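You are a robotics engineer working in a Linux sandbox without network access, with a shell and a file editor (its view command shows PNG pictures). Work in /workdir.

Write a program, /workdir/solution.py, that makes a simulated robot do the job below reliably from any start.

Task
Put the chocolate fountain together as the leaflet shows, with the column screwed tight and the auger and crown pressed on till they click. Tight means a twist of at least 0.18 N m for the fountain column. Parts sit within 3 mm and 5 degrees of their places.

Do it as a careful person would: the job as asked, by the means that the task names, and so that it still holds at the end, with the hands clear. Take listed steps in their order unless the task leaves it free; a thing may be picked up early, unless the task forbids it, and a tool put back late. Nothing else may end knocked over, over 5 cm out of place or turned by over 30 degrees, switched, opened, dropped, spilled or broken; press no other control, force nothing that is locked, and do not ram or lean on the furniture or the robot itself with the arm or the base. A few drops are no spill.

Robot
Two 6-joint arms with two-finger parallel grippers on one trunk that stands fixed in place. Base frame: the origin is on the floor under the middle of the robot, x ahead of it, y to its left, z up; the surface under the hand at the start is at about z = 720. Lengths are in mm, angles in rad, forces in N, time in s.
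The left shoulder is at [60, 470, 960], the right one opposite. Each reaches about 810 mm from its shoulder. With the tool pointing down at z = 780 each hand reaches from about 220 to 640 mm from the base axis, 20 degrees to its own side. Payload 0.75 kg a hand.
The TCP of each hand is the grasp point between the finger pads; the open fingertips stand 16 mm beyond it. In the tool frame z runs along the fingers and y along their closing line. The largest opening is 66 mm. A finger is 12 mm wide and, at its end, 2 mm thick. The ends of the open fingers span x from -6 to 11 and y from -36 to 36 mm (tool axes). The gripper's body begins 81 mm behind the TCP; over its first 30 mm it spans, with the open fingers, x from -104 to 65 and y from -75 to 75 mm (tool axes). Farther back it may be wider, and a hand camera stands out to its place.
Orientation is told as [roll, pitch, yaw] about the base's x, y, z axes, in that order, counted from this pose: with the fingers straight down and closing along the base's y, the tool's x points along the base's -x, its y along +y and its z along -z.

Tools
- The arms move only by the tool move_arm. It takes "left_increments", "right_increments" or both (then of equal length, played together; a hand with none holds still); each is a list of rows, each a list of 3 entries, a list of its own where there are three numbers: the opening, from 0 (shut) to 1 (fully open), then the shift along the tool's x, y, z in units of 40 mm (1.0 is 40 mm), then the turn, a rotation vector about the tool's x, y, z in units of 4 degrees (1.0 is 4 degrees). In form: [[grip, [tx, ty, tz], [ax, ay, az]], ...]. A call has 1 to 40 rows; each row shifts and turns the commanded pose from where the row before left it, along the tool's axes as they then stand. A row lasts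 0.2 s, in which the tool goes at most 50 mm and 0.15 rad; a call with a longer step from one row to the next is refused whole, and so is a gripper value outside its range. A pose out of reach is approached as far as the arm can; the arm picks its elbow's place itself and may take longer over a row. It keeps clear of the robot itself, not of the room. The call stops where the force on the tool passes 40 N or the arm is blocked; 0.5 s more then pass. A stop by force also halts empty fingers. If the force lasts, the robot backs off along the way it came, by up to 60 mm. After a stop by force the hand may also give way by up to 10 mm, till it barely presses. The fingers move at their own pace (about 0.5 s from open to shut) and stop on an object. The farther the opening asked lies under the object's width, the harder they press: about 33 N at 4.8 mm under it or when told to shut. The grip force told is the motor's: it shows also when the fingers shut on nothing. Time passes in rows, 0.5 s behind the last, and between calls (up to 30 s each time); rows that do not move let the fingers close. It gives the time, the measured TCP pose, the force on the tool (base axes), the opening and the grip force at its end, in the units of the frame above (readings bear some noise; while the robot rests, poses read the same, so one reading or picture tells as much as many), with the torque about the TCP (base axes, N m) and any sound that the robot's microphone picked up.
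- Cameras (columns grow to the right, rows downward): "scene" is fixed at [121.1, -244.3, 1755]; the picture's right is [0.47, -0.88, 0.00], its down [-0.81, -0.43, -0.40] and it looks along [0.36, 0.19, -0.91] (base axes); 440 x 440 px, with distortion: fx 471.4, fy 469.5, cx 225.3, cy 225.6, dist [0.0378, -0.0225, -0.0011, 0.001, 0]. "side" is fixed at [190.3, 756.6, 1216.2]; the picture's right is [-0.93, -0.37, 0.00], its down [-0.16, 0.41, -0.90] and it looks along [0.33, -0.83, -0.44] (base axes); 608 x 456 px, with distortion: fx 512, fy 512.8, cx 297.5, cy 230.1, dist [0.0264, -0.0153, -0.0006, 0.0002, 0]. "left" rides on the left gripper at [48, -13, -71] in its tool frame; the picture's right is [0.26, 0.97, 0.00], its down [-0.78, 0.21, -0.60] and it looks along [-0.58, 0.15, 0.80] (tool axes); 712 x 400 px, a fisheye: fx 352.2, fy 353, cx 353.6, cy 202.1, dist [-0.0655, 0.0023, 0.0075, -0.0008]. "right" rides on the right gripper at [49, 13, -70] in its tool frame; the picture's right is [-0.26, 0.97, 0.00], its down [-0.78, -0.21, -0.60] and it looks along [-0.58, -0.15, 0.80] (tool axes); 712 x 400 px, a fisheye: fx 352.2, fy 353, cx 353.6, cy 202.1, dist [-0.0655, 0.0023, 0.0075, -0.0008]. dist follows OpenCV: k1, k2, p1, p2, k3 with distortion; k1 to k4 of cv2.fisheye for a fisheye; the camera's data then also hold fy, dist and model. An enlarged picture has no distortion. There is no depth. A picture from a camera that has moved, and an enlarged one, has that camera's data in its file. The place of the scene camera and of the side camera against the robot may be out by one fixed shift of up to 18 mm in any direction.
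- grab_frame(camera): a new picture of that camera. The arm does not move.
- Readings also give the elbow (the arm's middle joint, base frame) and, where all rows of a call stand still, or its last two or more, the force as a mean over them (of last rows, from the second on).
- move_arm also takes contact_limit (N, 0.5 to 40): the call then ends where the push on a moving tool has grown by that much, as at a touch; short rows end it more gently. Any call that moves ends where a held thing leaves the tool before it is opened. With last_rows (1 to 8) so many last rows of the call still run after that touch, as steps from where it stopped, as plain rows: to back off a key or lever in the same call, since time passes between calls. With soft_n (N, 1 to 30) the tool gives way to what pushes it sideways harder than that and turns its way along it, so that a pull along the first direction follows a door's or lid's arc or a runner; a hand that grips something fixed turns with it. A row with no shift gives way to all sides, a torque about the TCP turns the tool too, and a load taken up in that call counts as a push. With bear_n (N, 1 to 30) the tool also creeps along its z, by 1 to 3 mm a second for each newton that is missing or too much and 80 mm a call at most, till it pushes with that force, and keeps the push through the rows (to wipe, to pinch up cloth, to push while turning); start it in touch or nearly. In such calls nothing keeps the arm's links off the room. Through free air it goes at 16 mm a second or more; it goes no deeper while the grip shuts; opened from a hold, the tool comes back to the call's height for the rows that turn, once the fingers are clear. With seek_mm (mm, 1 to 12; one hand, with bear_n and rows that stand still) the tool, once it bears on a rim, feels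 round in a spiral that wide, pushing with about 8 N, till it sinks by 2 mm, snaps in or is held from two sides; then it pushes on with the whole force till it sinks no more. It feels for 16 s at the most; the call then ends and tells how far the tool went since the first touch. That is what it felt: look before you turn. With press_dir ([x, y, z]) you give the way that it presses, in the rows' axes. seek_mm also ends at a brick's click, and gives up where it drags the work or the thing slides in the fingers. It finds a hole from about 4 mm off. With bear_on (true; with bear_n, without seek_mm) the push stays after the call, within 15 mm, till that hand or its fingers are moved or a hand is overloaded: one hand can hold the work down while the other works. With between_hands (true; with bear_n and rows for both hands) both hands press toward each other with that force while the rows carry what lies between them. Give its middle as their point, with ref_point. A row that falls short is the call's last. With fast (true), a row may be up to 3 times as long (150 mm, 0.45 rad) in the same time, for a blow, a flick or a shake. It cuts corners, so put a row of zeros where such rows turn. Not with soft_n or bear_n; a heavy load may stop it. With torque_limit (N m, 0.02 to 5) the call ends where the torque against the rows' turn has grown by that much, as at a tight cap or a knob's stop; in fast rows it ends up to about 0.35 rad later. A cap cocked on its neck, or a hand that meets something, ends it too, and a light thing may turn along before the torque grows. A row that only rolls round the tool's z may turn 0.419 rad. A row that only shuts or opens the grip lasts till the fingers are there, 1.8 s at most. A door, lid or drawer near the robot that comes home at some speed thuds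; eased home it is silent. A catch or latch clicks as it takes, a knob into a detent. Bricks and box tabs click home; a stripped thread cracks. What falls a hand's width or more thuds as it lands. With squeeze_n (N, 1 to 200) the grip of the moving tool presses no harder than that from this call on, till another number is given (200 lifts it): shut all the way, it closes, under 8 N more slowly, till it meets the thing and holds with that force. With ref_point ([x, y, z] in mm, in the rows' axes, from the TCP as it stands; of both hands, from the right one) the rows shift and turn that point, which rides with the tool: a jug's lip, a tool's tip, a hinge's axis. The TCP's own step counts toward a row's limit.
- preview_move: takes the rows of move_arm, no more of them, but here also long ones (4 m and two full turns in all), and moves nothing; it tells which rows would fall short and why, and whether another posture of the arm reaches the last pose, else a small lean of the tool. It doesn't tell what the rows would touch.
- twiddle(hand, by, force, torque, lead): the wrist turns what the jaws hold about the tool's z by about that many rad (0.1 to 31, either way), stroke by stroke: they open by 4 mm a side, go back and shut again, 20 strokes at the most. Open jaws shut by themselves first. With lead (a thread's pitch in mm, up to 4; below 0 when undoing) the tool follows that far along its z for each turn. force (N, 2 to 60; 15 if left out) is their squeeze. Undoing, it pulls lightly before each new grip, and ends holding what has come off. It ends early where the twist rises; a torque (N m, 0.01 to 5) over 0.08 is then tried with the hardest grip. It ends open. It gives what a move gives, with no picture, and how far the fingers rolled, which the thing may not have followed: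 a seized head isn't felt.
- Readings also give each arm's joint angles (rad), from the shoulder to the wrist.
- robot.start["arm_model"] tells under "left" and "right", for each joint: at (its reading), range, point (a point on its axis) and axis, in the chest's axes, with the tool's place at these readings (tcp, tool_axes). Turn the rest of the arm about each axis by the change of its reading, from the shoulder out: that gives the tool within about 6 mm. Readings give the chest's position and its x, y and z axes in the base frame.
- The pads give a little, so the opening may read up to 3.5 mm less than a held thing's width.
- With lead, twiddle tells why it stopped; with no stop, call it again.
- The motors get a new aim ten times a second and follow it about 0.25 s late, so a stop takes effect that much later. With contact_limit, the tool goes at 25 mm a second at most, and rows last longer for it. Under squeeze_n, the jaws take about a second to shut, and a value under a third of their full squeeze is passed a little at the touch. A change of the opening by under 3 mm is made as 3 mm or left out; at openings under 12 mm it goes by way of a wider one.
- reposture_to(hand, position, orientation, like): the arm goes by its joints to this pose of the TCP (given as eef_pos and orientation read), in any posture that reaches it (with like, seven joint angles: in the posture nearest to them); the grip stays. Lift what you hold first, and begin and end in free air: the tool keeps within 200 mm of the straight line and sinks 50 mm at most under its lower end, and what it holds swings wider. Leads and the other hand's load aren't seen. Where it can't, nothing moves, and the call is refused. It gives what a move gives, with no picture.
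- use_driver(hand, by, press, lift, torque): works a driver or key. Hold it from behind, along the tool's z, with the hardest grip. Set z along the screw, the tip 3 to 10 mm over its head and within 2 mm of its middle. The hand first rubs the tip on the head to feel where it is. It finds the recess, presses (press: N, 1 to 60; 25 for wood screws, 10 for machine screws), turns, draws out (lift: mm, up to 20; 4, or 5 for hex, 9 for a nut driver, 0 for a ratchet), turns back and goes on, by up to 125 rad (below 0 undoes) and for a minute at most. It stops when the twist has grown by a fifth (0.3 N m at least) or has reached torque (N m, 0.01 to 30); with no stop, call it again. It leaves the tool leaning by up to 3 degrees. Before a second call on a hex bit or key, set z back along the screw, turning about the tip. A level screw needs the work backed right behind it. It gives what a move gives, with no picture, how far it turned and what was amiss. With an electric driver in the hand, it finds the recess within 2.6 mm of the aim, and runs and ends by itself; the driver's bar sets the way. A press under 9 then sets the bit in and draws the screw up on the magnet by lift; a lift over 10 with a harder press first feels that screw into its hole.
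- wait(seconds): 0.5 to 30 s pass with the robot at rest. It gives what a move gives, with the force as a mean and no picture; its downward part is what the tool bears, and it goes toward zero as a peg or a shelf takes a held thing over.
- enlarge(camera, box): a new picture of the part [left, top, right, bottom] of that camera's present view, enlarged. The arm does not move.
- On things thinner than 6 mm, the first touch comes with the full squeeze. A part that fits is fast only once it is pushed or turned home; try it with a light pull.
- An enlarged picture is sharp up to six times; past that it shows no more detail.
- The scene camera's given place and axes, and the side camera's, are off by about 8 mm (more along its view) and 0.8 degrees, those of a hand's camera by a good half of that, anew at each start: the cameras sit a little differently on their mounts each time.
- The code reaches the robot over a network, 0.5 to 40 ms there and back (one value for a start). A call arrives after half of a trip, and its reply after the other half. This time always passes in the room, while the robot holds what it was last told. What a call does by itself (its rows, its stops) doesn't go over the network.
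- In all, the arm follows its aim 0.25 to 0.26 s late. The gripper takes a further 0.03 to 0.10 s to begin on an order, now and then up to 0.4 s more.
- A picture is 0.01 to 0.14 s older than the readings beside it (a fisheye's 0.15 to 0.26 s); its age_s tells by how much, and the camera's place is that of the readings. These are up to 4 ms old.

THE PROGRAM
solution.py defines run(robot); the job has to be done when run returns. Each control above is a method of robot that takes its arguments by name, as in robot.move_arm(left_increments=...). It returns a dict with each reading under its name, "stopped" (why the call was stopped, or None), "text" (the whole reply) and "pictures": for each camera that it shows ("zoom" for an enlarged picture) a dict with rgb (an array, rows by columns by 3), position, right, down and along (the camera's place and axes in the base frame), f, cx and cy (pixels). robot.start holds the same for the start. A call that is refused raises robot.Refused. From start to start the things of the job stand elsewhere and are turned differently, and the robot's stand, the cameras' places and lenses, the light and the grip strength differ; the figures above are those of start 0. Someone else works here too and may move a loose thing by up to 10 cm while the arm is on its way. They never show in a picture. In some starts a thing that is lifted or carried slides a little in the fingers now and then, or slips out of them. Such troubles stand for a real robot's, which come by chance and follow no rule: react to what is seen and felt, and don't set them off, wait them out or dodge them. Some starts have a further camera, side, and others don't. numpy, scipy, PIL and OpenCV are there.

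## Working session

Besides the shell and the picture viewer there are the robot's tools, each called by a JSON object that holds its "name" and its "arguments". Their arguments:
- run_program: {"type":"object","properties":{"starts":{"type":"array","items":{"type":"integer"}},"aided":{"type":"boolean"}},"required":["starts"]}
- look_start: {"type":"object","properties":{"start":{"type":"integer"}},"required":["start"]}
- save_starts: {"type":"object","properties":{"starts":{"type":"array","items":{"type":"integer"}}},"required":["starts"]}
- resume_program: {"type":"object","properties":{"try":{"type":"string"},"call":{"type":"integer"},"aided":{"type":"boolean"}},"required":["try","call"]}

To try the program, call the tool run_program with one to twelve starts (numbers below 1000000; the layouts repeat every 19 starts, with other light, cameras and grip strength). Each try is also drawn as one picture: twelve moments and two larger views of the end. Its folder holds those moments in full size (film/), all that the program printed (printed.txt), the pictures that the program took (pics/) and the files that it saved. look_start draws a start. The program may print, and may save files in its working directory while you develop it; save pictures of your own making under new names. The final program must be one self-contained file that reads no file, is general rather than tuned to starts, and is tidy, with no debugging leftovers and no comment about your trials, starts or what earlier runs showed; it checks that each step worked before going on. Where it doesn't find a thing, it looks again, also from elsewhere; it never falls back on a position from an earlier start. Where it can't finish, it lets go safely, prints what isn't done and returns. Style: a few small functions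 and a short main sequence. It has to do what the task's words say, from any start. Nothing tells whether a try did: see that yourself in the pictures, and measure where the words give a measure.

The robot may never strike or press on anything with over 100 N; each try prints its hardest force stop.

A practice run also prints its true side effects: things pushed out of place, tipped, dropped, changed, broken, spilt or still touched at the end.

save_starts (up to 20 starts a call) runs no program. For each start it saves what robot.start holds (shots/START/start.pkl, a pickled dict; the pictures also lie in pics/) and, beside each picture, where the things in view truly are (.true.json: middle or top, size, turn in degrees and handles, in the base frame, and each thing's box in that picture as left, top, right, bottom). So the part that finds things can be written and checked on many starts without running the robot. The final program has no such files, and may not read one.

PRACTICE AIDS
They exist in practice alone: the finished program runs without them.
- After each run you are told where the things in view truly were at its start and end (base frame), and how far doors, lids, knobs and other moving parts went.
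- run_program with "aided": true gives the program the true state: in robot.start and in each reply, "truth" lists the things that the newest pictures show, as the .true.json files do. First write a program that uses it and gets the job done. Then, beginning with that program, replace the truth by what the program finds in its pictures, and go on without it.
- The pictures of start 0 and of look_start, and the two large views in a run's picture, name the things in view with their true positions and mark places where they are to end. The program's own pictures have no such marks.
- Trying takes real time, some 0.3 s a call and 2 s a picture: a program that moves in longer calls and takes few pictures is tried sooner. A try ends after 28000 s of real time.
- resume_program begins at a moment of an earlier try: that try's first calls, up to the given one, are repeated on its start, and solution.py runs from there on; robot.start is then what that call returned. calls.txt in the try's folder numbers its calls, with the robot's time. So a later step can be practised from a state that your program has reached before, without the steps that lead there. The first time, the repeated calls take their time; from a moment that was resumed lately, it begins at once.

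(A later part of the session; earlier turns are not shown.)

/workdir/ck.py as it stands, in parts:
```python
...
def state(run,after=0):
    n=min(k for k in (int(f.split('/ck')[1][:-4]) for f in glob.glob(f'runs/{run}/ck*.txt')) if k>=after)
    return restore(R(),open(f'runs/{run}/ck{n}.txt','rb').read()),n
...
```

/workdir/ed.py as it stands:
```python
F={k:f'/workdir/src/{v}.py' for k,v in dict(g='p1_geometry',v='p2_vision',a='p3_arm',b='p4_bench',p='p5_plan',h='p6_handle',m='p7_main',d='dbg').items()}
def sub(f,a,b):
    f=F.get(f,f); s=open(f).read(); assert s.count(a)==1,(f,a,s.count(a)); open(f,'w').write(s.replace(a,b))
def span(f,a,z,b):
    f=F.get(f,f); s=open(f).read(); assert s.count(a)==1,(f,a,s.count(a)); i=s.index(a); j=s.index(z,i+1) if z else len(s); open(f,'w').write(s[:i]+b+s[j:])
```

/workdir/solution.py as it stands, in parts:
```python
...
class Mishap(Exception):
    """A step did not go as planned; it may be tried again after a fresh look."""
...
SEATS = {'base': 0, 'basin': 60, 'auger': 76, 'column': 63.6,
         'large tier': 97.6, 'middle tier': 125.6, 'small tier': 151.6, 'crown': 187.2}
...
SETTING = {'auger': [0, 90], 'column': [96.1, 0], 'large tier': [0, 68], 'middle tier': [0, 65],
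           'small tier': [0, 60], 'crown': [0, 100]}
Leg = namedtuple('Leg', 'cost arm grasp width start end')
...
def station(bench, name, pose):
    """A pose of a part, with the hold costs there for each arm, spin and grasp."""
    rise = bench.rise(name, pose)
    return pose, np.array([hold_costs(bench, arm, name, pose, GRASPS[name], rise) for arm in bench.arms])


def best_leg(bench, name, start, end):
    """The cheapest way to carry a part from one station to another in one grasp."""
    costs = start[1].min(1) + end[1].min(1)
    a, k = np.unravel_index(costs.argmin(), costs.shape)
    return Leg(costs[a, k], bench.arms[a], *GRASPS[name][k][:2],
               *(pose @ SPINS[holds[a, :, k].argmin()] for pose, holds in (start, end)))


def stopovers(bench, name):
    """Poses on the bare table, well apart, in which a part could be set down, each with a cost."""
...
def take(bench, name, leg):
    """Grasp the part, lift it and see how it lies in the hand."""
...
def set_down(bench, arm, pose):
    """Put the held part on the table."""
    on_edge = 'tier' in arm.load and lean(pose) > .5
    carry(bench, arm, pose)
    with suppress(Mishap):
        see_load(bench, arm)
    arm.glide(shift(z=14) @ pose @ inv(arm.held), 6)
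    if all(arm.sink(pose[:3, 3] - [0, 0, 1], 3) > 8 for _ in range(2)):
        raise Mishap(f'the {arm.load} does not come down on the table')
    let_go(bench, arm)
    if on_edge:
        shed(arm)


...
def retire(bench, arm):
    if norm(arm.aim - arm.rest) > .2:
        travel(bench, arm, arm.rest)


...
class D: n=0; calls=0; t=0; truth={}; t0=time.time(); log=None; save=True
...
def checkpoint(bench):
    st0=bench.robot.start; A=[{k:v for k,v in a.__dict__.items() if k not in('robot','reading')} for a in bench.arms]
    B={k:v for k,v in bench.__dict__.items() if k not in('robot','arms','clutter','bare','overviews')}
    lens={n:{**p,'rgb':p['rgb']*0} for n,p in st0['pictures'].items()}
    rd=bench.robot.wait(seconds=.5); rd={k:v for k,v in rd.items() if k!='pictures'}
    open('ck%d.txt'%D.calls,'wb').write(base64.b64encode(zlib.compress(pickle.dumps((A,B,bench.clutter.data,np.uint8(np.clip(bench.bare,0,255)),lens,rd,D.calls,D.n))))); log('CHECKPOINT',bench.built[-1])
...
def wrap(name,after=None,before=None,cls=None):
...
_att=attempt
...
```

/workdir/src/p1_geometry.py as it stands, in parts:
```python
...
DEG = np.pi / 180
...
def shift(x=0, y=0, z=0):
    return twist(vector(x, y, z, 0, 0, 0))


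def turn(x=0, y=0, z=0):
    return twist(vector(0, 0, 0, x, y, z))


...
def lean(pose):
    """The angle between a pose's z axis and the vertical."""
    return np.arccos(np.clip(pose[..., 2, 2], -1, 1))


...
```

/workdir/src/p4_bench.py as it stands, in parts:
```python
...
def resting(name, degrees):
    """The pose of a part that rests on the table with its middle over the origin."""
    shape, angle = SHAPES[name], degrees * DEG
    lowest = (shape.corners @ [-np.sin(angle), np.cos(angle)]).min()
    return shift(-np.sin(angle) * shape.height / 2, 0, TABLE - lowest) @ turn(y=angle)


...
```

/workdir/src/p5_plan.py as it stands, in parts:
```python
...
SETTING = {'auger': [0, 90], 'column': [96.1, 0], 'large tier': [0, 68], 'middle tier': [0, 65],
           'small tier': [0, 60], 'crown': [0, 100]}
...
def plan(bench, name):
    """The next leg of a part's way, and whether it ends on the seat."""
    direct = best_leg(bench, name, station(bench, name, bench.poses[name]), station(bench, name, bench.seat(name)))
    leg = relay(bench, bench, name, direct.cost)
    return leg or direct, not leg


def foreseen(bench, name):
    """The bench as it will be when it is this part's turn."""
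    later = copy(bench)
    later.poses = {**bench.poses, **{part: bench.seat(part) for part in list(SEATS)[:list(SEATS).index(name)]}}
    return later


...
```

{"name": "run_program", "arguments": {"starts": [90,91,93,95,97,99], "aided": true}}

```text
start 90: the program ran to its end; ended at 1014 s after 577 calls; force stops 0; side effects: none; picture: runs/032_start90/film.png
truly, at the start (base frame, mm): fountain base middle [476.0, 88.0, 765.0], turned -105.0 degrees; fountain basin middle [407.0, -153.0, 738.0], turned 63.0 degrees; large fountain tier middle [405.0, 356.0, 735.0], turned 87.0 degrees; middle fountain tier middle [600.0, 503.0, 735.0], turned 1.0 degrees; small fountain tier middle [651.0, 168.0, 735.0], turned 155.0 degrees; fountain auger middle [566.0, -76.0, 790.0], turned 98.0 degrees; fountain column middle [649.0, -103.0, 742.0], turned 88.0 degrees; fountain crown middle [539.0, 285.0, 732.0], turned 35.0 degrees; drying peg middle [566.0, -76.0, 733.0], turned 98.0 degrees
truly, at the end (base frame, mm): 
upright: the middle tier is not where it was

start 91: the program ran to its end; ended at 1023 s after 588 calls; force stops 0; side effects: none; picture: runs/032_start91/film.png
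truly, at the start (base frame, mm): fountain base middle [548.0, 33.0, 765.0], turned 128.0 degrees; fountain basin middle [353.0, -174.0, 738.0], turned 77.0 degrees; large fountain tier middle [308.0, 52.0, 735.0], turned -19.0 degrees; middle fountain tier middle [374.0, 216.0, 735.0], turned 34.0 degrees; small fountain tier middle [604.0, 198.0, 735.0], turned -26.0 degrees; fountain auger middle [471.0, -274.0, 790.0], turned 88.0 degrees; fountain column middle [586.0, -241.0, 742.0], turned -104.0 degrees; fountain crown middle [513.0, 453.0, 732.0], turned -75.0 degrees; drying peg middle [471.0, -274.0, 733.0], turned 88.0 degrees
truly, at the end (base frame, mm): fountain base middle [548.0, 33.0, 765.0], turned 128.0 degrees; fountain basin middle [353.0, -174.0, 738.0], turned 77.0 degrees; large fountain tier middle [515.0, 199.0, 735.0], turned 54.0 degrees; middle fountain tier middle [401.0, 133.0, 735.0], turned 125.0 degrees; small fountain tier middle [388.0, 295.0, 735.0], turned -40.0 degrees; fountain auger middle [471.0, -274.0, 790.0], turned 88.0 degrees; fountain column middle [586.0, -241.0, 742.0], turned -104.0 degrees; fountain crown middle [513.0, 453.0, 732.0], turned -75.0 degrees
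over: the small tier is not where it was
upright: late
upright: late
upright: late
upright: late
upright: late
upright: late
upright: late

start 93: the program ran to its end; ended at 1055 s after 612 calls; force stops 0; side effects: none; picture: runs/032_start93/film.png
truly, at the start (base frame, mm): fountain base middle [544.0, -47.0, 765.0], turned 175.0 degrees; fountain basin middle [369.0, -359.0, 738.0], turned 15.0 degrees; large fountain tier middle [363.0, 41.0, 735.0], turned 103.0 degrees; middle fountain tier middle [619.0, 116.0, 735.0], turned -13.0 degrees; small fountain tier middle [463.0, 237.0, 735.0], turned -157.0 degrees; fountain auger middle [690.0, -316.0, 790.0], turned 95.0 degrees; fountain column middle [587.0, -208.0, 742.0], turned -24.0 degrees; fountain crown middle [364.0, 237.0, 732.0], turned 179.0 degrees
truly, at the end (base frame, mm): fountain base middle [544.0, -47.0, 765.0], turned 175.0 degrees; fountain basin middle [369.0, -359.0, 738.0], turned 15.0 degrees; large fountain tier middle [363.0, 41.0, 735.0], turned 103.0 degrees; middle fountain tier middle [428.0, -189.0, 735.0], turned 168.0 degrees; small fountain tier middle [494.0, 247.0, 735.0], turned -112.0 degrees; fountain auger middle [690.0, -316.0, 790.0], turned 95.0 degrees; fountain column middle [587.0, -208.0, 742.0], turned -24.0 degrees; fountain crown middle [364.0, 237.0, 732.0], turned 179.0 degrees; tub lid middle [326.0, 743.0, 774.0], turned 130.0 degrees; food tub middle [326.0, 743.0, 746.0], turned 130.0 degrees; green tea sachet middle [365.0, 659.0, 723.0], turned 113.0 degrees
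over: the small tier is not where it was
upright: late
upright: late
upright: late
upright: late
upright: late
upright: late
upright: late

start 95: the program ran to its end; ended at 892 s after 540 calls; force stops 0; side effects: none; picture: runs/032_start95/film.png
truly, at the start (base frame, mm): fountain base middle [584.0, -121.0, 765.0], turned -145.0 degrees; fountain basin middle [406.0, -358.0, 738.0], turned -167.0 degrees; large fountain tier middle [365.0, -18.0, 735.0], turned 71.0 degrees; middle fountain tier middle [527.0, 70.0, 735.0], turned 89.0 degrees; small fountain tier middle [547.0, 238.0, 735.0], turned -99.0 degrees; fountain auger middle [569.0, -385.0, 790.0], turned 109.0 degrees; fountain column middle [381.0, -203.0, 742.0], turned -178.0 degrees; fountain crown middle [388.0, 295.0, 732.0], turned -71.0 degrees; drying peg middle [569.0, -385.0, 733.0], turned 109.0 degrees; wide stock bag middle [446.0, 479.0, 760.0], turned 83.0 degrees
truly, at the end (base frame, mm): fountain base middle [584.0, -121.0, 765.0], turned -145.0 degrees; fountain basin middle [406.0, -358.0, 738.0], turned -167.0 degrees; large fountain tier middle [406.0, -4.0, 735.0], turned -79.0 degrees; middle fountain tier middle [518.0, 99.0, 735.0], turned 125.0 degrees; small fountain tier middle [442.0, 235.0, 735.0], turned 113.0 degrees; fountain auger middle [569.0, -385.0, 790.0], turned 109.0 degrees; fountain column middle [381.0, -203.0, 742.0], turned -178.0 degrees; fountain crown middle [388.0, 295.0, 732.0], turned -71.0 degrees; tub lid middle [410.0, 726.0, 774.0], turned 124.0 degrees; food tub middle [410.0, 726.0, 746.0], turned 124.0 degrees
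upright: the small tier is not where it was

start 97: the program ran to its end; ended at 872 s after 523 calls; force stops 0; side effects: none; picture: runs/032_start97/film.png
truly, at the start (base frame, mm): fountain base middle [368.0, 52.0, 765.0], turned 1.0 degrees; fountain basin middle [454.0, -361.0, 738.0], turned 96.0 degrees; large fountain tier middle [391.0, -176.0, 735.0], turned 124.0 degrees; middle fountain tier middle [584.0, 5.0, 735.0], turned 45.0 degrees; small fountain tier middle [585.0, 144.0, 735.0], turned 129.0 degrees; fountain auger middle [658.0, -440.0, 790.0], turned 97.0 degrees; fountain column middle [566.0, -197.0, 742.0], turned -149.0 degrees; fountain crown middle [389.0, 231.0, 732.0], turned 142.0 degrees
truly, at the end (base frame, mm): fountain base middle [368.0, 54.0, 765.0], turned 0.0 degrees; fountain basin middle [454.0, -361.0, 738.0], turned 96.0 degrees; large fountain tier middle [364.0, -135.0, 735.0], turned 141.0 degrees; middle fountain tier middle [614.0, 340.0, 735.0], turned -95.0 degrees; small fountain tier middle [533.0, 108.0, 735.0], turned -25.0 degrees; fountain auger middle [658.0, -440.0, 790.0], turned 97.0 degrees; fountain column middle [567.0, -199.0, 742.0], turned -102.0 degrees; fountain crown middle [389.0, 231.0, 732.0], turned 142.0 degrees; tub lid middle [331.0, 697.0, 774.0], turned 131.0 degrees; food tub middle [331.0, 697.0, 746.0], turned 131.0 degrees; green tea sachet middle [371.0, 613.0, 723.0], turned 115.0 degrees
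over: the middle tier is not where it was
upright: the fingers missed their hold

start 99: the program ran to its end; ended at 715 s after 441 calls; force stops 0; side effects: none; picture: runs/032_start99/film.png
truly, at the start (base frame, mm): fountain base middle [677.0, -141.0, 765.0], turned 43.0 degrees; fountain basin middle [525.0, -414.0, 738.0], turned -25.0 degrees; large fountain tier middle [405.0, -46.0, 735.0], turned -153.0 degrees; middle fountain tier middle [563.0, 30.0, 735.0], turned 90.0 degrees; small fountain tier middle [547.0, 189.0, 735.0], turned -2.0 degrees; fountain auger middle [741.0, -439.0, 790.0], turned 82.0 degrees; fountain column middle [500.0, -227.0, 742.0], turned 31.0 degrees; fountain crown middle [377.0, 134.0, 732.0], turned 132.0 degrees
truly, at the end (base frame, mm): fountain base middle [677.0, -141.0, 765.0], turned 43.0 degrees; fountain basin middle [525.0, -414.0, 738.0], turned -25.0 degrees; large fountain tier middle [459.0, -7.0, 735.0], turned 99.0 degrees; middle fountain tier middle [491.0, 154.0, 735.0], turned 54.0 degrees; small fountain tier middle [555.0, 81.0, 735.0], turned -113.0 degrees; fountain auger middle [741.0, -439.0, 790.0], turned 82.0 degrees; fountain column middle [500.0, -227.0, 742.0], turned 31.0 degrees; fountain crown middle [377.0, 134.0, 732.0], turned 132.0 degrees; tub lid middle [304.0, 643.0, 774.0], turned 137.0 degrees; food tub middle [304.0, 643.0, 746.0], turned 137.0 degrees; green tea sachet middle [352.0, 564.0, 723.0], turned 120.0 degrees
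```

```bash
cd /workdir && for s in 90 91 93 95 97 99; do echo == $s; ./lg 032_start$s . 9000 | grep -E "UPRIGHT|released|NO LEG|MISHAP|FROM" | grep -v late | sed -E 's/ tier//; s/^\[[0-9]+ /[/' | cut -c1-70 | head -19 | paste - - - ; done
```

```text
== 90
[185s] FROM small 123 ([360,206,744],122,-175)	[256s] SHOT 54 released ([368,178,735],180,-158)	[262s] FROM small 180 ([368,178,735],180,-158)
[357s] SHOT 82 released ([339,236,735],180,149)	[363s] FROM small 180 ([339,236,735],180,149)	[452s] SHOT 110 released ([331,225,735],180,82)
[537s] FROM middle 180 ([487,518,735],180,169)	[579s] MISHAP reach_for the middle is not where it was	[585s] FROM middle 180 ([487,518,735],180,169)
[668s] SHOT 185 released ([558,509,735],0,-173)	[672s] UPRIGHT middle ([558,509,735],0,-173)	[734s] FROM small 123 ([356,509,745],123,136)
[819s] SHOT 236 released ([403,216,745],123,-11)	[824s] FROM small 123 ([403,216,745],123,-11)	[911s] SHOT 262 released ([369,243,735],180,22)
[916s] FROM small 180 ([369,243,735],180,22)	[1008s] SHOT 290 released ([375,195,743],159,30)	
== 91
[144s] MISHAP reach_for the small is not where it was	[213s] FROM small 123 ([416,367,745],123,55)	[307s] SHOT 74 released ([355,313,758],50,69)
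[317s] UPRIGHT small ([350,298,735],0,63)	[384s] FROM middle 180 ([489,243,735],180,180)	[480s] SHOT 128 released ([401,133,735],0,125)
[487s] UPRIGHT middle ([401,133,735],0,125)	[551s] FROM small 123 ([392,286,744],122,-7)	[641s] SHOT 179 released ([385,280,758],48,-36)
[646s] FROM small 180 ([385,280,758],48,-36)	[740s] SHOT 207 released ([382,244,758],88,-56)	[746s] FROM small 180 ([382,244,758],88,-56)
[839s] SHOT 235 released ([388,295,735],180,-40)	[929s] FROM large 180 ([554,234,735],180,-91)	[1016s] SHOT 286 released ([515,199,735],0,54)
== 93
[145s] MISHAP reach_for the small is not where it was	[222s] FROM small 123 ([485,292,744],122,112)	[326s] SHOT 94 released ([485,165,735],180,134)
[332s] FROM small 180 ([485,165,735],180,134)	[437s] SHOT 129 released ([445,252,735],180,125)	[444s] FROM small 180 ([445,252,735],180,125)
[552s] SHOT 164 released ([499,269,735],180,94)	[657s] FROM middle 180 ([389,-140,735],180,-77)	[760s] SHOT 232 released ([428,-189,735],0,168)
[767s] UPRIGHT middle ([428,-189,735],0,168)	[843s] FROM small 180 ([449,147,735],180,89)	[943s] SHOT 301 released ([477,276,735],180,55)
[950s] FROM small 180 ([477,276,735],180,55)	[1049s] SHOT 336 released ([492,244,755],39,-112)	
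== 95
[178s] FROM small 123 ([388,149,744],122,-161)	[247s] SHOT 54 released ([403,131,735],180,-128)	[253s] FROM small 180 ([403,131,735],180,-128)
[308s] MISHAP reach_for the small is not where it was	[316s] FROM small 180 ([436,202,735],180,-129)	[407s] SHOT 103 released ([427,201,749],24,63)
[413s] UPRIGHT small ([426,200,735],0,62)	[480s] FROM middle 132 ([521,57,747],131,82)	[576s] SHOT 154 released ([518,99,735],0,125)
[583s] UPRIGHT middle ([518,99,735],0,125)	[648s] FROM small 123 ([384,170,744],122,162)	[720s] SHOT 198 released ([435,228,758],48,117)
[726s] UPRIGHT small ([442,235,735],0,113)	[796s] FROM large 180 ([390,-38,748],144,-152)	[880s] SHOT 249 released ([406,-4,735],0,-79)
[888s] UPRIGHT large ([406,-4,735],0,-79)		
== 97
[204s] FROM small 123 ([512,169,744],122,35)	[299s] SHOT 75 released ([477,230,735],0,-96)	[306s] UPRIGHT small ([477,230,735],0,-96)
[323s] MISHAP reach_for the middle is not where it was	[400s] FROM middle 180 ([524,-56,735],180,56)	[492s] SHOT 141 released ([614,340,735],0,-95)
[499s] UPRIGHT middle ([614,340,735],0,-95)	[566s] FROM small 123 ([505,164,745],123,-142)	[606s] MISHAP grip the fingers missed their hold
[619s] FROM small 123 ([505,164,745],123,-142)	[699s] SHOT 194 released ([533,106,758],50,-18)	[706s] UPRIGHT small ([533,108,735],0,-25)
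[774s] FROM large 180 ([416,-145,735],180,99)	[857s] SHOT 245 released ([364,-135,735],0,141)	[867s] UPRIGHT large ([364,-135,735],0,141)
== 99
[176s] FROM small 123 ([578,182,744],122,-25)	[176s] NO LEG small	[279s] FROM middle 180 ([563,34,746],136,-166)
[374s] SHOT 102 released ([494,153,735],0,54)	[381s] UPRIGHT middle ([494,153,735],0,54)	[443s] FROM small 123 ([548,17,744],122,-99)
[538s] SHOT 153 released ([552,82,754],37,-109)	[545s] UPRIGHT small ([555,81,735],0,-113)	[618s] FROM large 180 ([455,-54,735],180,116)
[703s] SHOT 204 released ([459,-7,735],0,99)	[711s] UPRIGHT large ([459,-7,735],0,99)	
```

```bash
cd /workdir && for d in runs/029_* runs/030_*; do grep -v -E "\] +(fit|sink)|CHECK|survey|hover|passed" $d/log.txt | grep -B1 -A4 -E "PLAN [a-z]+ tier.*tilt (62|72)" | sed -E 's/ +/ /g' | cut -c1-130 | sed "s/^/${d#runs/} /" | head -14; done
```

```text
(no output)
```

```bash
cd /workdir && for a in "90 579s" "91 144s" "93 145s" "95 308s" "97 323s"; do set -- $a; echo == $1; ./lg 032_start$1 . 9000 | grep -B2 -A9 " $2\] MISHAP" | cut -c1-130 | grep -v -E "base|basin|auger|column|crown|large"; done; cat t_tp.py; cat ck.py
```

```text
== 90
[311 537s] BACK middle tier 6.7 125 3 end lean 65 tool 60 [540. 440. 771.]
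[314 579s] fit 157 middle m=0.36 z=4.3 [-3. -1. 26.5 -2. -8.1 0.]
[314 579s] MISHAP reach_for the middle tier is not where it was
[319 585s] fit 161 middle m=0.02 z=0.2 [-0.6 -0.6 -0.4 -0.1 0.3 -0.]
[320 585s] fit 162 small m=0.97 z=0.4 [0.3 0.1 -2. 0.1 -0.2 0.]
[325 585s] fit 166 middle m=0.02 z=0.3 [-1. 0.9 -0.2 0. -0.2 0.]
== 91
[60 128s] OVER small tier 0.99 40 39
[63 144s] fit 32 small m=0.05 z=0.4 [1.1 -1.3 -0.3 0.1 -0. 0.]
[63 144s] MISHAP reach_for the small tier is not where it was
[68 152s] fit 36 middle m=0.98 z=0.1 [-0. -0. 0.1 0. 0. -0.]
[69 152s] fit 37 small m=0.03 z=1.0 [0.7 3.8 0.1 0.2 -0. 0.]
[74 152s] fit 41 small m=0.03 z=1.0 [0.7 3.8 0.1 0.2 -0. 0.]
== 93
[70 124s] OVER small tier 0.92 40 39
[73 145s] fit 43 small m=0.01 z=0.7 [0.2 2.9 -2. 0.1 0. -0.]
[73 145s] MISHAP reach_for the small tier is not where it was
[78 152s] fit 47 middle m=0.98 z=0.3 [0.1 0.2 -0.6 0. -0. 0.]
[79 152s] fit 48 small m=0.02 z=0.3 [-1.2 0.6 0. 0. 0. -0.]
[84 152s] fit 52 small m=0.02 z=0.4 [-0.5 1.5 0.1 0. -0. 0.]
== 95
[156 253s] BACK small tier 6.86 128 3 end lean 60 tool 68 [380. 170. 761.]
[159 308s] fit 75 small m=0.17 z=1.9 [-3.2 -5.8 3.8 2.3 3.5 -0.]
[159 308s] MISHAP reach_for the small tier is not where it was
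[164 316s] fit 79 middle m=1.00 z=0.1 [0.1 -0. -0.2 0. -0. 0.]
[165 316s] fit 80 small m=0.12 z=2.7 [-4.1 6.4 -2.5 -2.7 -7.5 -0.]
[170 316s] fit 84 small m=0.10 z=2.4 [-3.8 6.3 -2.1 -2.7 -5.5 -0.]
== 97
[180 306s] OVER middle tier 1.7 46 45
[183 323s] fit 95 middle m=0.09 z=1.5 [1.1 -3.5 6.9 0.5 0.8 0.]
[183 323s] MISHAP reach_for the middle tier is not where it was
[188 331s] fit 99 middle m=0.04 z=0.4 [1.1 0.6 0. -0.4 0.3 -0.]
[189 331s] fit 100 small m=0.97 z=0.3 [0.1 -0.3 0.6 -0. 0. -0.]
[194 331s] fit 104 middle m=0.02 z=0.2 [0.8 -0.1 -0. 0. -0. -0.]
__name__='x'
exec(open('/workdir/t_tumb.py').read())
log=lambda *a:0
def show(b,n,tag):
    t=time.time(); leg,last=plan(b,n); k=[i for i,g in enumerate(GRASPS[n]) if g[0] is leg.grasp][0]
    here=station(b,n,b.poses[n])[1]
    print(tag,n,'cost %.1f'%leg.cost,leg.arm.name,last,'k',k,'w',leg.width,'end lean',round(lean(leg.end)/DEG),'here',here.min().round(1),np.isfinite(here.min(1)).sum(1),'%.0fs'%(time.time()-t),flush=True)
if sys.argv[0].endswith('t_tp.py'):
  for s,c,n,mid,ln in CASES[:10]+[(90,727,'large tier',[484,387,735],180),(90,727,'middle tier',[484,387,735],180),(90,727,'small tier',[484,387,735],180),(90,727,'small tier',[484,387,745],123)]:
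    b=setup(s,c,n); o=np.array(mid)-[*BASE[s],720]; az=np.arctan2(o[1],o[0])+(np.pi/2 if n=='auger' else 0)
    b.poses[n]=shift(*(o+b.poses['base'][:3,3]))@turn(z=az)@turn(y=ln*DEG)@shift(z=-SHAPES[n].height/2)
    if s==90 and c==727 and n!='large tier': b.poses['large tier']=b.seat('large tier')
    show(b,n,f'{s} {ln}')
# offline: load a checkpoint and the zoom pictures of a run
for f in ('p1_geometry','p2_vision','p3_arm','p4_bench','p5_plan','p6_handle','p7_main','dbg'): exec(open(f'/workdir/src/{f}.py').read())
import glob,json,re
D.save=False
class R: pass
def state(run,after=0):
    n=min(k for k in (int(f.split('/ck')[1][:-4]) for f in glob.glob(f'runs/{run}/ck*.txt')) if k>=after)
    return restore(R(),open(f'runs/{run}/ck{n}.txt','rb').read()),n
def zooms(run):
    calls=[int(l.split()[0]) for l in open(f'runs/{run}/calls.txt') if 'enlarge' in l]
    fs=sorted(glob.glob(f'runs/{run}/pics/*_zoom.png'),key=lambda f:int(f.split('/')[-1].split('_')[0]))
    assert len(fs)==len(calls),(len(fs),len(calls)); return dict(zip(calls,fs))
def pic(fn,camera):
    d=json.load(open(fn[:-3]+'json')); d['rgb']=cv2.imread(fn)[:,:,::-1].copy()
    p=Picture.__new__(Picture); p.camera,p.view=camera,inv(camera); p.load(d); return p
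def sheet(ims,size=400,cols=4):
    ims=[cv2.resize(i,(size,size),interpolation=cv2.INTER_AREA) for i in ims]
    while len(ims)%cols: ims.append(ims[0]*0)
    cv2.imwrite('/workdir/tmp/a.png',np.vstack([np.hstack(ims[j:j+cols]) for j in range(0,len(ims),cols)])[:,:,::-1])
```

```bash
cd /workdir && cat > t_fl.py <<'E'
exec(open('/workdir/ck.py').read())
log=lambda *a:0
n='small tier'
SETTING[n]=[0,25,123]
def show(b,n,tag):
    t=time.time(); leg,last=plan(b,n)
    print(tag,'cost %.1f'%leg.cost,leg.arm.name,last,'tilt',round(180-lean(leg.grasp)/DEG),'w',leg.width,'end lean',round(lean(leg.end)/DEG),'tool',round(180-lean(leg.start@leg.grasp)/DEG),round(180-lean(leg.end@leg.grasp)/DEG),'%.0fs'%(time.time()-t),flush=True)
    return leg,last
run=sys.argv[1]
b,_=state(run,0); b=foreseen(b,n); xy=b.poses[n][:2,3].copy()
for ln,az in [(180,0),(123,0),(123,90),(123,180),(123,270)]:
    b.poses[n]=shift(*xy)@turn(z=az*DEG)@resting(n,ln)
    for k in range(3):
        leg,last=show(b,n,f'{run[-2:]} {ln} {az}' if not k else '      ')
        if last or lean(leg.end)<1: break
        b.poses[n]=leg.end
E
for s in 90 93 99; do python3 t_fl.py 030_start$s > tmp/fl$s.txt 2>&1 & done; wait; cat tmp/fl9?.txt
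```

```text
90 180 0 cost 13.0 left False tilt 128 w 3 end lean 123 tool 52 7 19s
       cost 7.5 left True tilt 72 w 39 end lean 0 tool 51 72 19s
90 123 0 cost 12.8 left False tilt 128 w 3 end lean 123 tool 39 11 19s
       cost 7.3 left True tilt 72 w 39 end lean 0 tool 51 72 19s
90 123 90 cost 8.1 left True tilt 72 w 39 end lean 0 tool 54 72 20s
90 123 180 cost inf right True tilt 52 w 39 end lean 0 tool 71 52 0s
90 123 270 cost 12.6 left False tilt 128 w 3 end lean 123 tool 25 11 19s
       cost 7.3 left True tilt 72 w 39 end lean 0 tool 51 72 19s
93 180 0 cost 12.7 left False tilt 128 w 3 end lean 123 tool 52 15 32s
       cost 7.4 left True tilt 72 w 39 end lean 0 tool 51 72 33s
93 123 0 cost 12.7 left False tilt 128 w 3 end lean 123 tool 5 15 34s
       cost 7.4 left True tilt 72 w 39 end lean 0 tool 51 72 32s
93 123 90 cost 7.9 left True tilt 72 w 39 end lean 0 tool 51 72 20s
93 123 180 cost 12.7 left False tilt 128 w 3 end lean 123 tool 25 5 20s
       cost 7.4 left True tilt 72 w 39 end lean 0 tool 51 72 20s
93 123 270 cost 8.2 left True tilt 72 w 39 end lean 0 tool 52 72 20s
99 180 0 cost 12.9 left False tilt 128 w 3 end lean 123 tool 52 11 25s
       cost 7.5 right True tilt 72 w 39 end lean 0 tool 51 72 26s
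99 123 0 cost 12.9 left False tilt 128 w 3 end lean 123 tool 5 34 25s
       cost 7.5 right True tilt 72 w 39 end lean 0 tool 51 72 26s
99 123 90 cost 9.5 left False tilt 72 w 39 end lean 25 tool 52 51 25s
99 123 180 cost 9.6 left False tilt 72 w 39 end lean 25 tool 52 51 19s
99 123 270 cost 12.8 left False tilt 128 w 3 end lean 123 tool 15 11 17s
       cost 7.5 right True tilt 72 w 39 end lean 0 tool 51 72 18s
```

```bash
cd /workdir && cat > e_tmp.py <<'E'
from ed import *
sub('p',"'small tier': [0, 60]","'small tier': [0, 25, 123]")
sub('h',"on_edge = 'tier' in arm.load and lean(pose) > .5","on_edge = 45 * DEG < lean(pose) < 80 * DEG")
E
python3 e_tmp.py
python3 - <<'E'
import sys; sys.path.insert(0,'/workdir')
from ed import *
sub('h',"    on_edge = 45 * DEG < lean(pose) < 80 * DEG\n","")
sub('h',"    if on_edge:\n","    if 45 * DEG < lean(pose) < 80 * DEG:\n")
E
cat > src/dbg7.py <<'E'
# whole job, every part dropped once early in its carry; small tier also laid on its side
ROWS=13
DROPS=lambda r:list(SEATS)[1:]
def over(b,n):
    look_for(b,n)
    keep=SETTING[n]; SETTING[n]=[100]
    try:
        here=station(b,n,b.poses[n]); legs=[(l.cost+c,l) for p,c in stopovers(b,n) for l in [best_leg(b,n,here,station(b,n,p))]]
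    finally: SETTING[n]=keep
    c,leg=min(legs,key=lambda o:o[0]); log('OVER',n,round(c,2))
    if not np.isfinite(c): return
    take(b,n,leg); set_down(b,leg.arm,leg.end); retire(b,leg.arm)
_po=put_on; D.over=False
def put_on(b,n):
    if n=='small tier' and not D.over:
        if n in D.drop or lean(b.poses[n])<1:
            look_for(b,n)
            if lean(b.poses[n])<1: over(b,n)
        D.over=True
    _po(b,n)
wrap('tumbles',before=lambda b,n:(checkpoint(b),log('TUMBLES',n)),cls=Bench)
D.bad=0
_lf=look_for
def look_for(b,*n):
    if D.bad>=1 or D.t>2600: raise Mishap('late')
    try: _lf(b,*n)
    except Mishap as e:
        D.bad+='not found' in str(e); raise
def attempt(b,step,*a): return D.t<2600 and not D.bad and _att(b,step,*a)
print=lambda *a:0
E
./mkd dbg dbg2 dbg3 dbg7 && python3 -m py_compile solution.py && echo ok; df -h /workdir | tail -1
```

```text
ok
/dev/vda        252G   17G   65G  21% /
```

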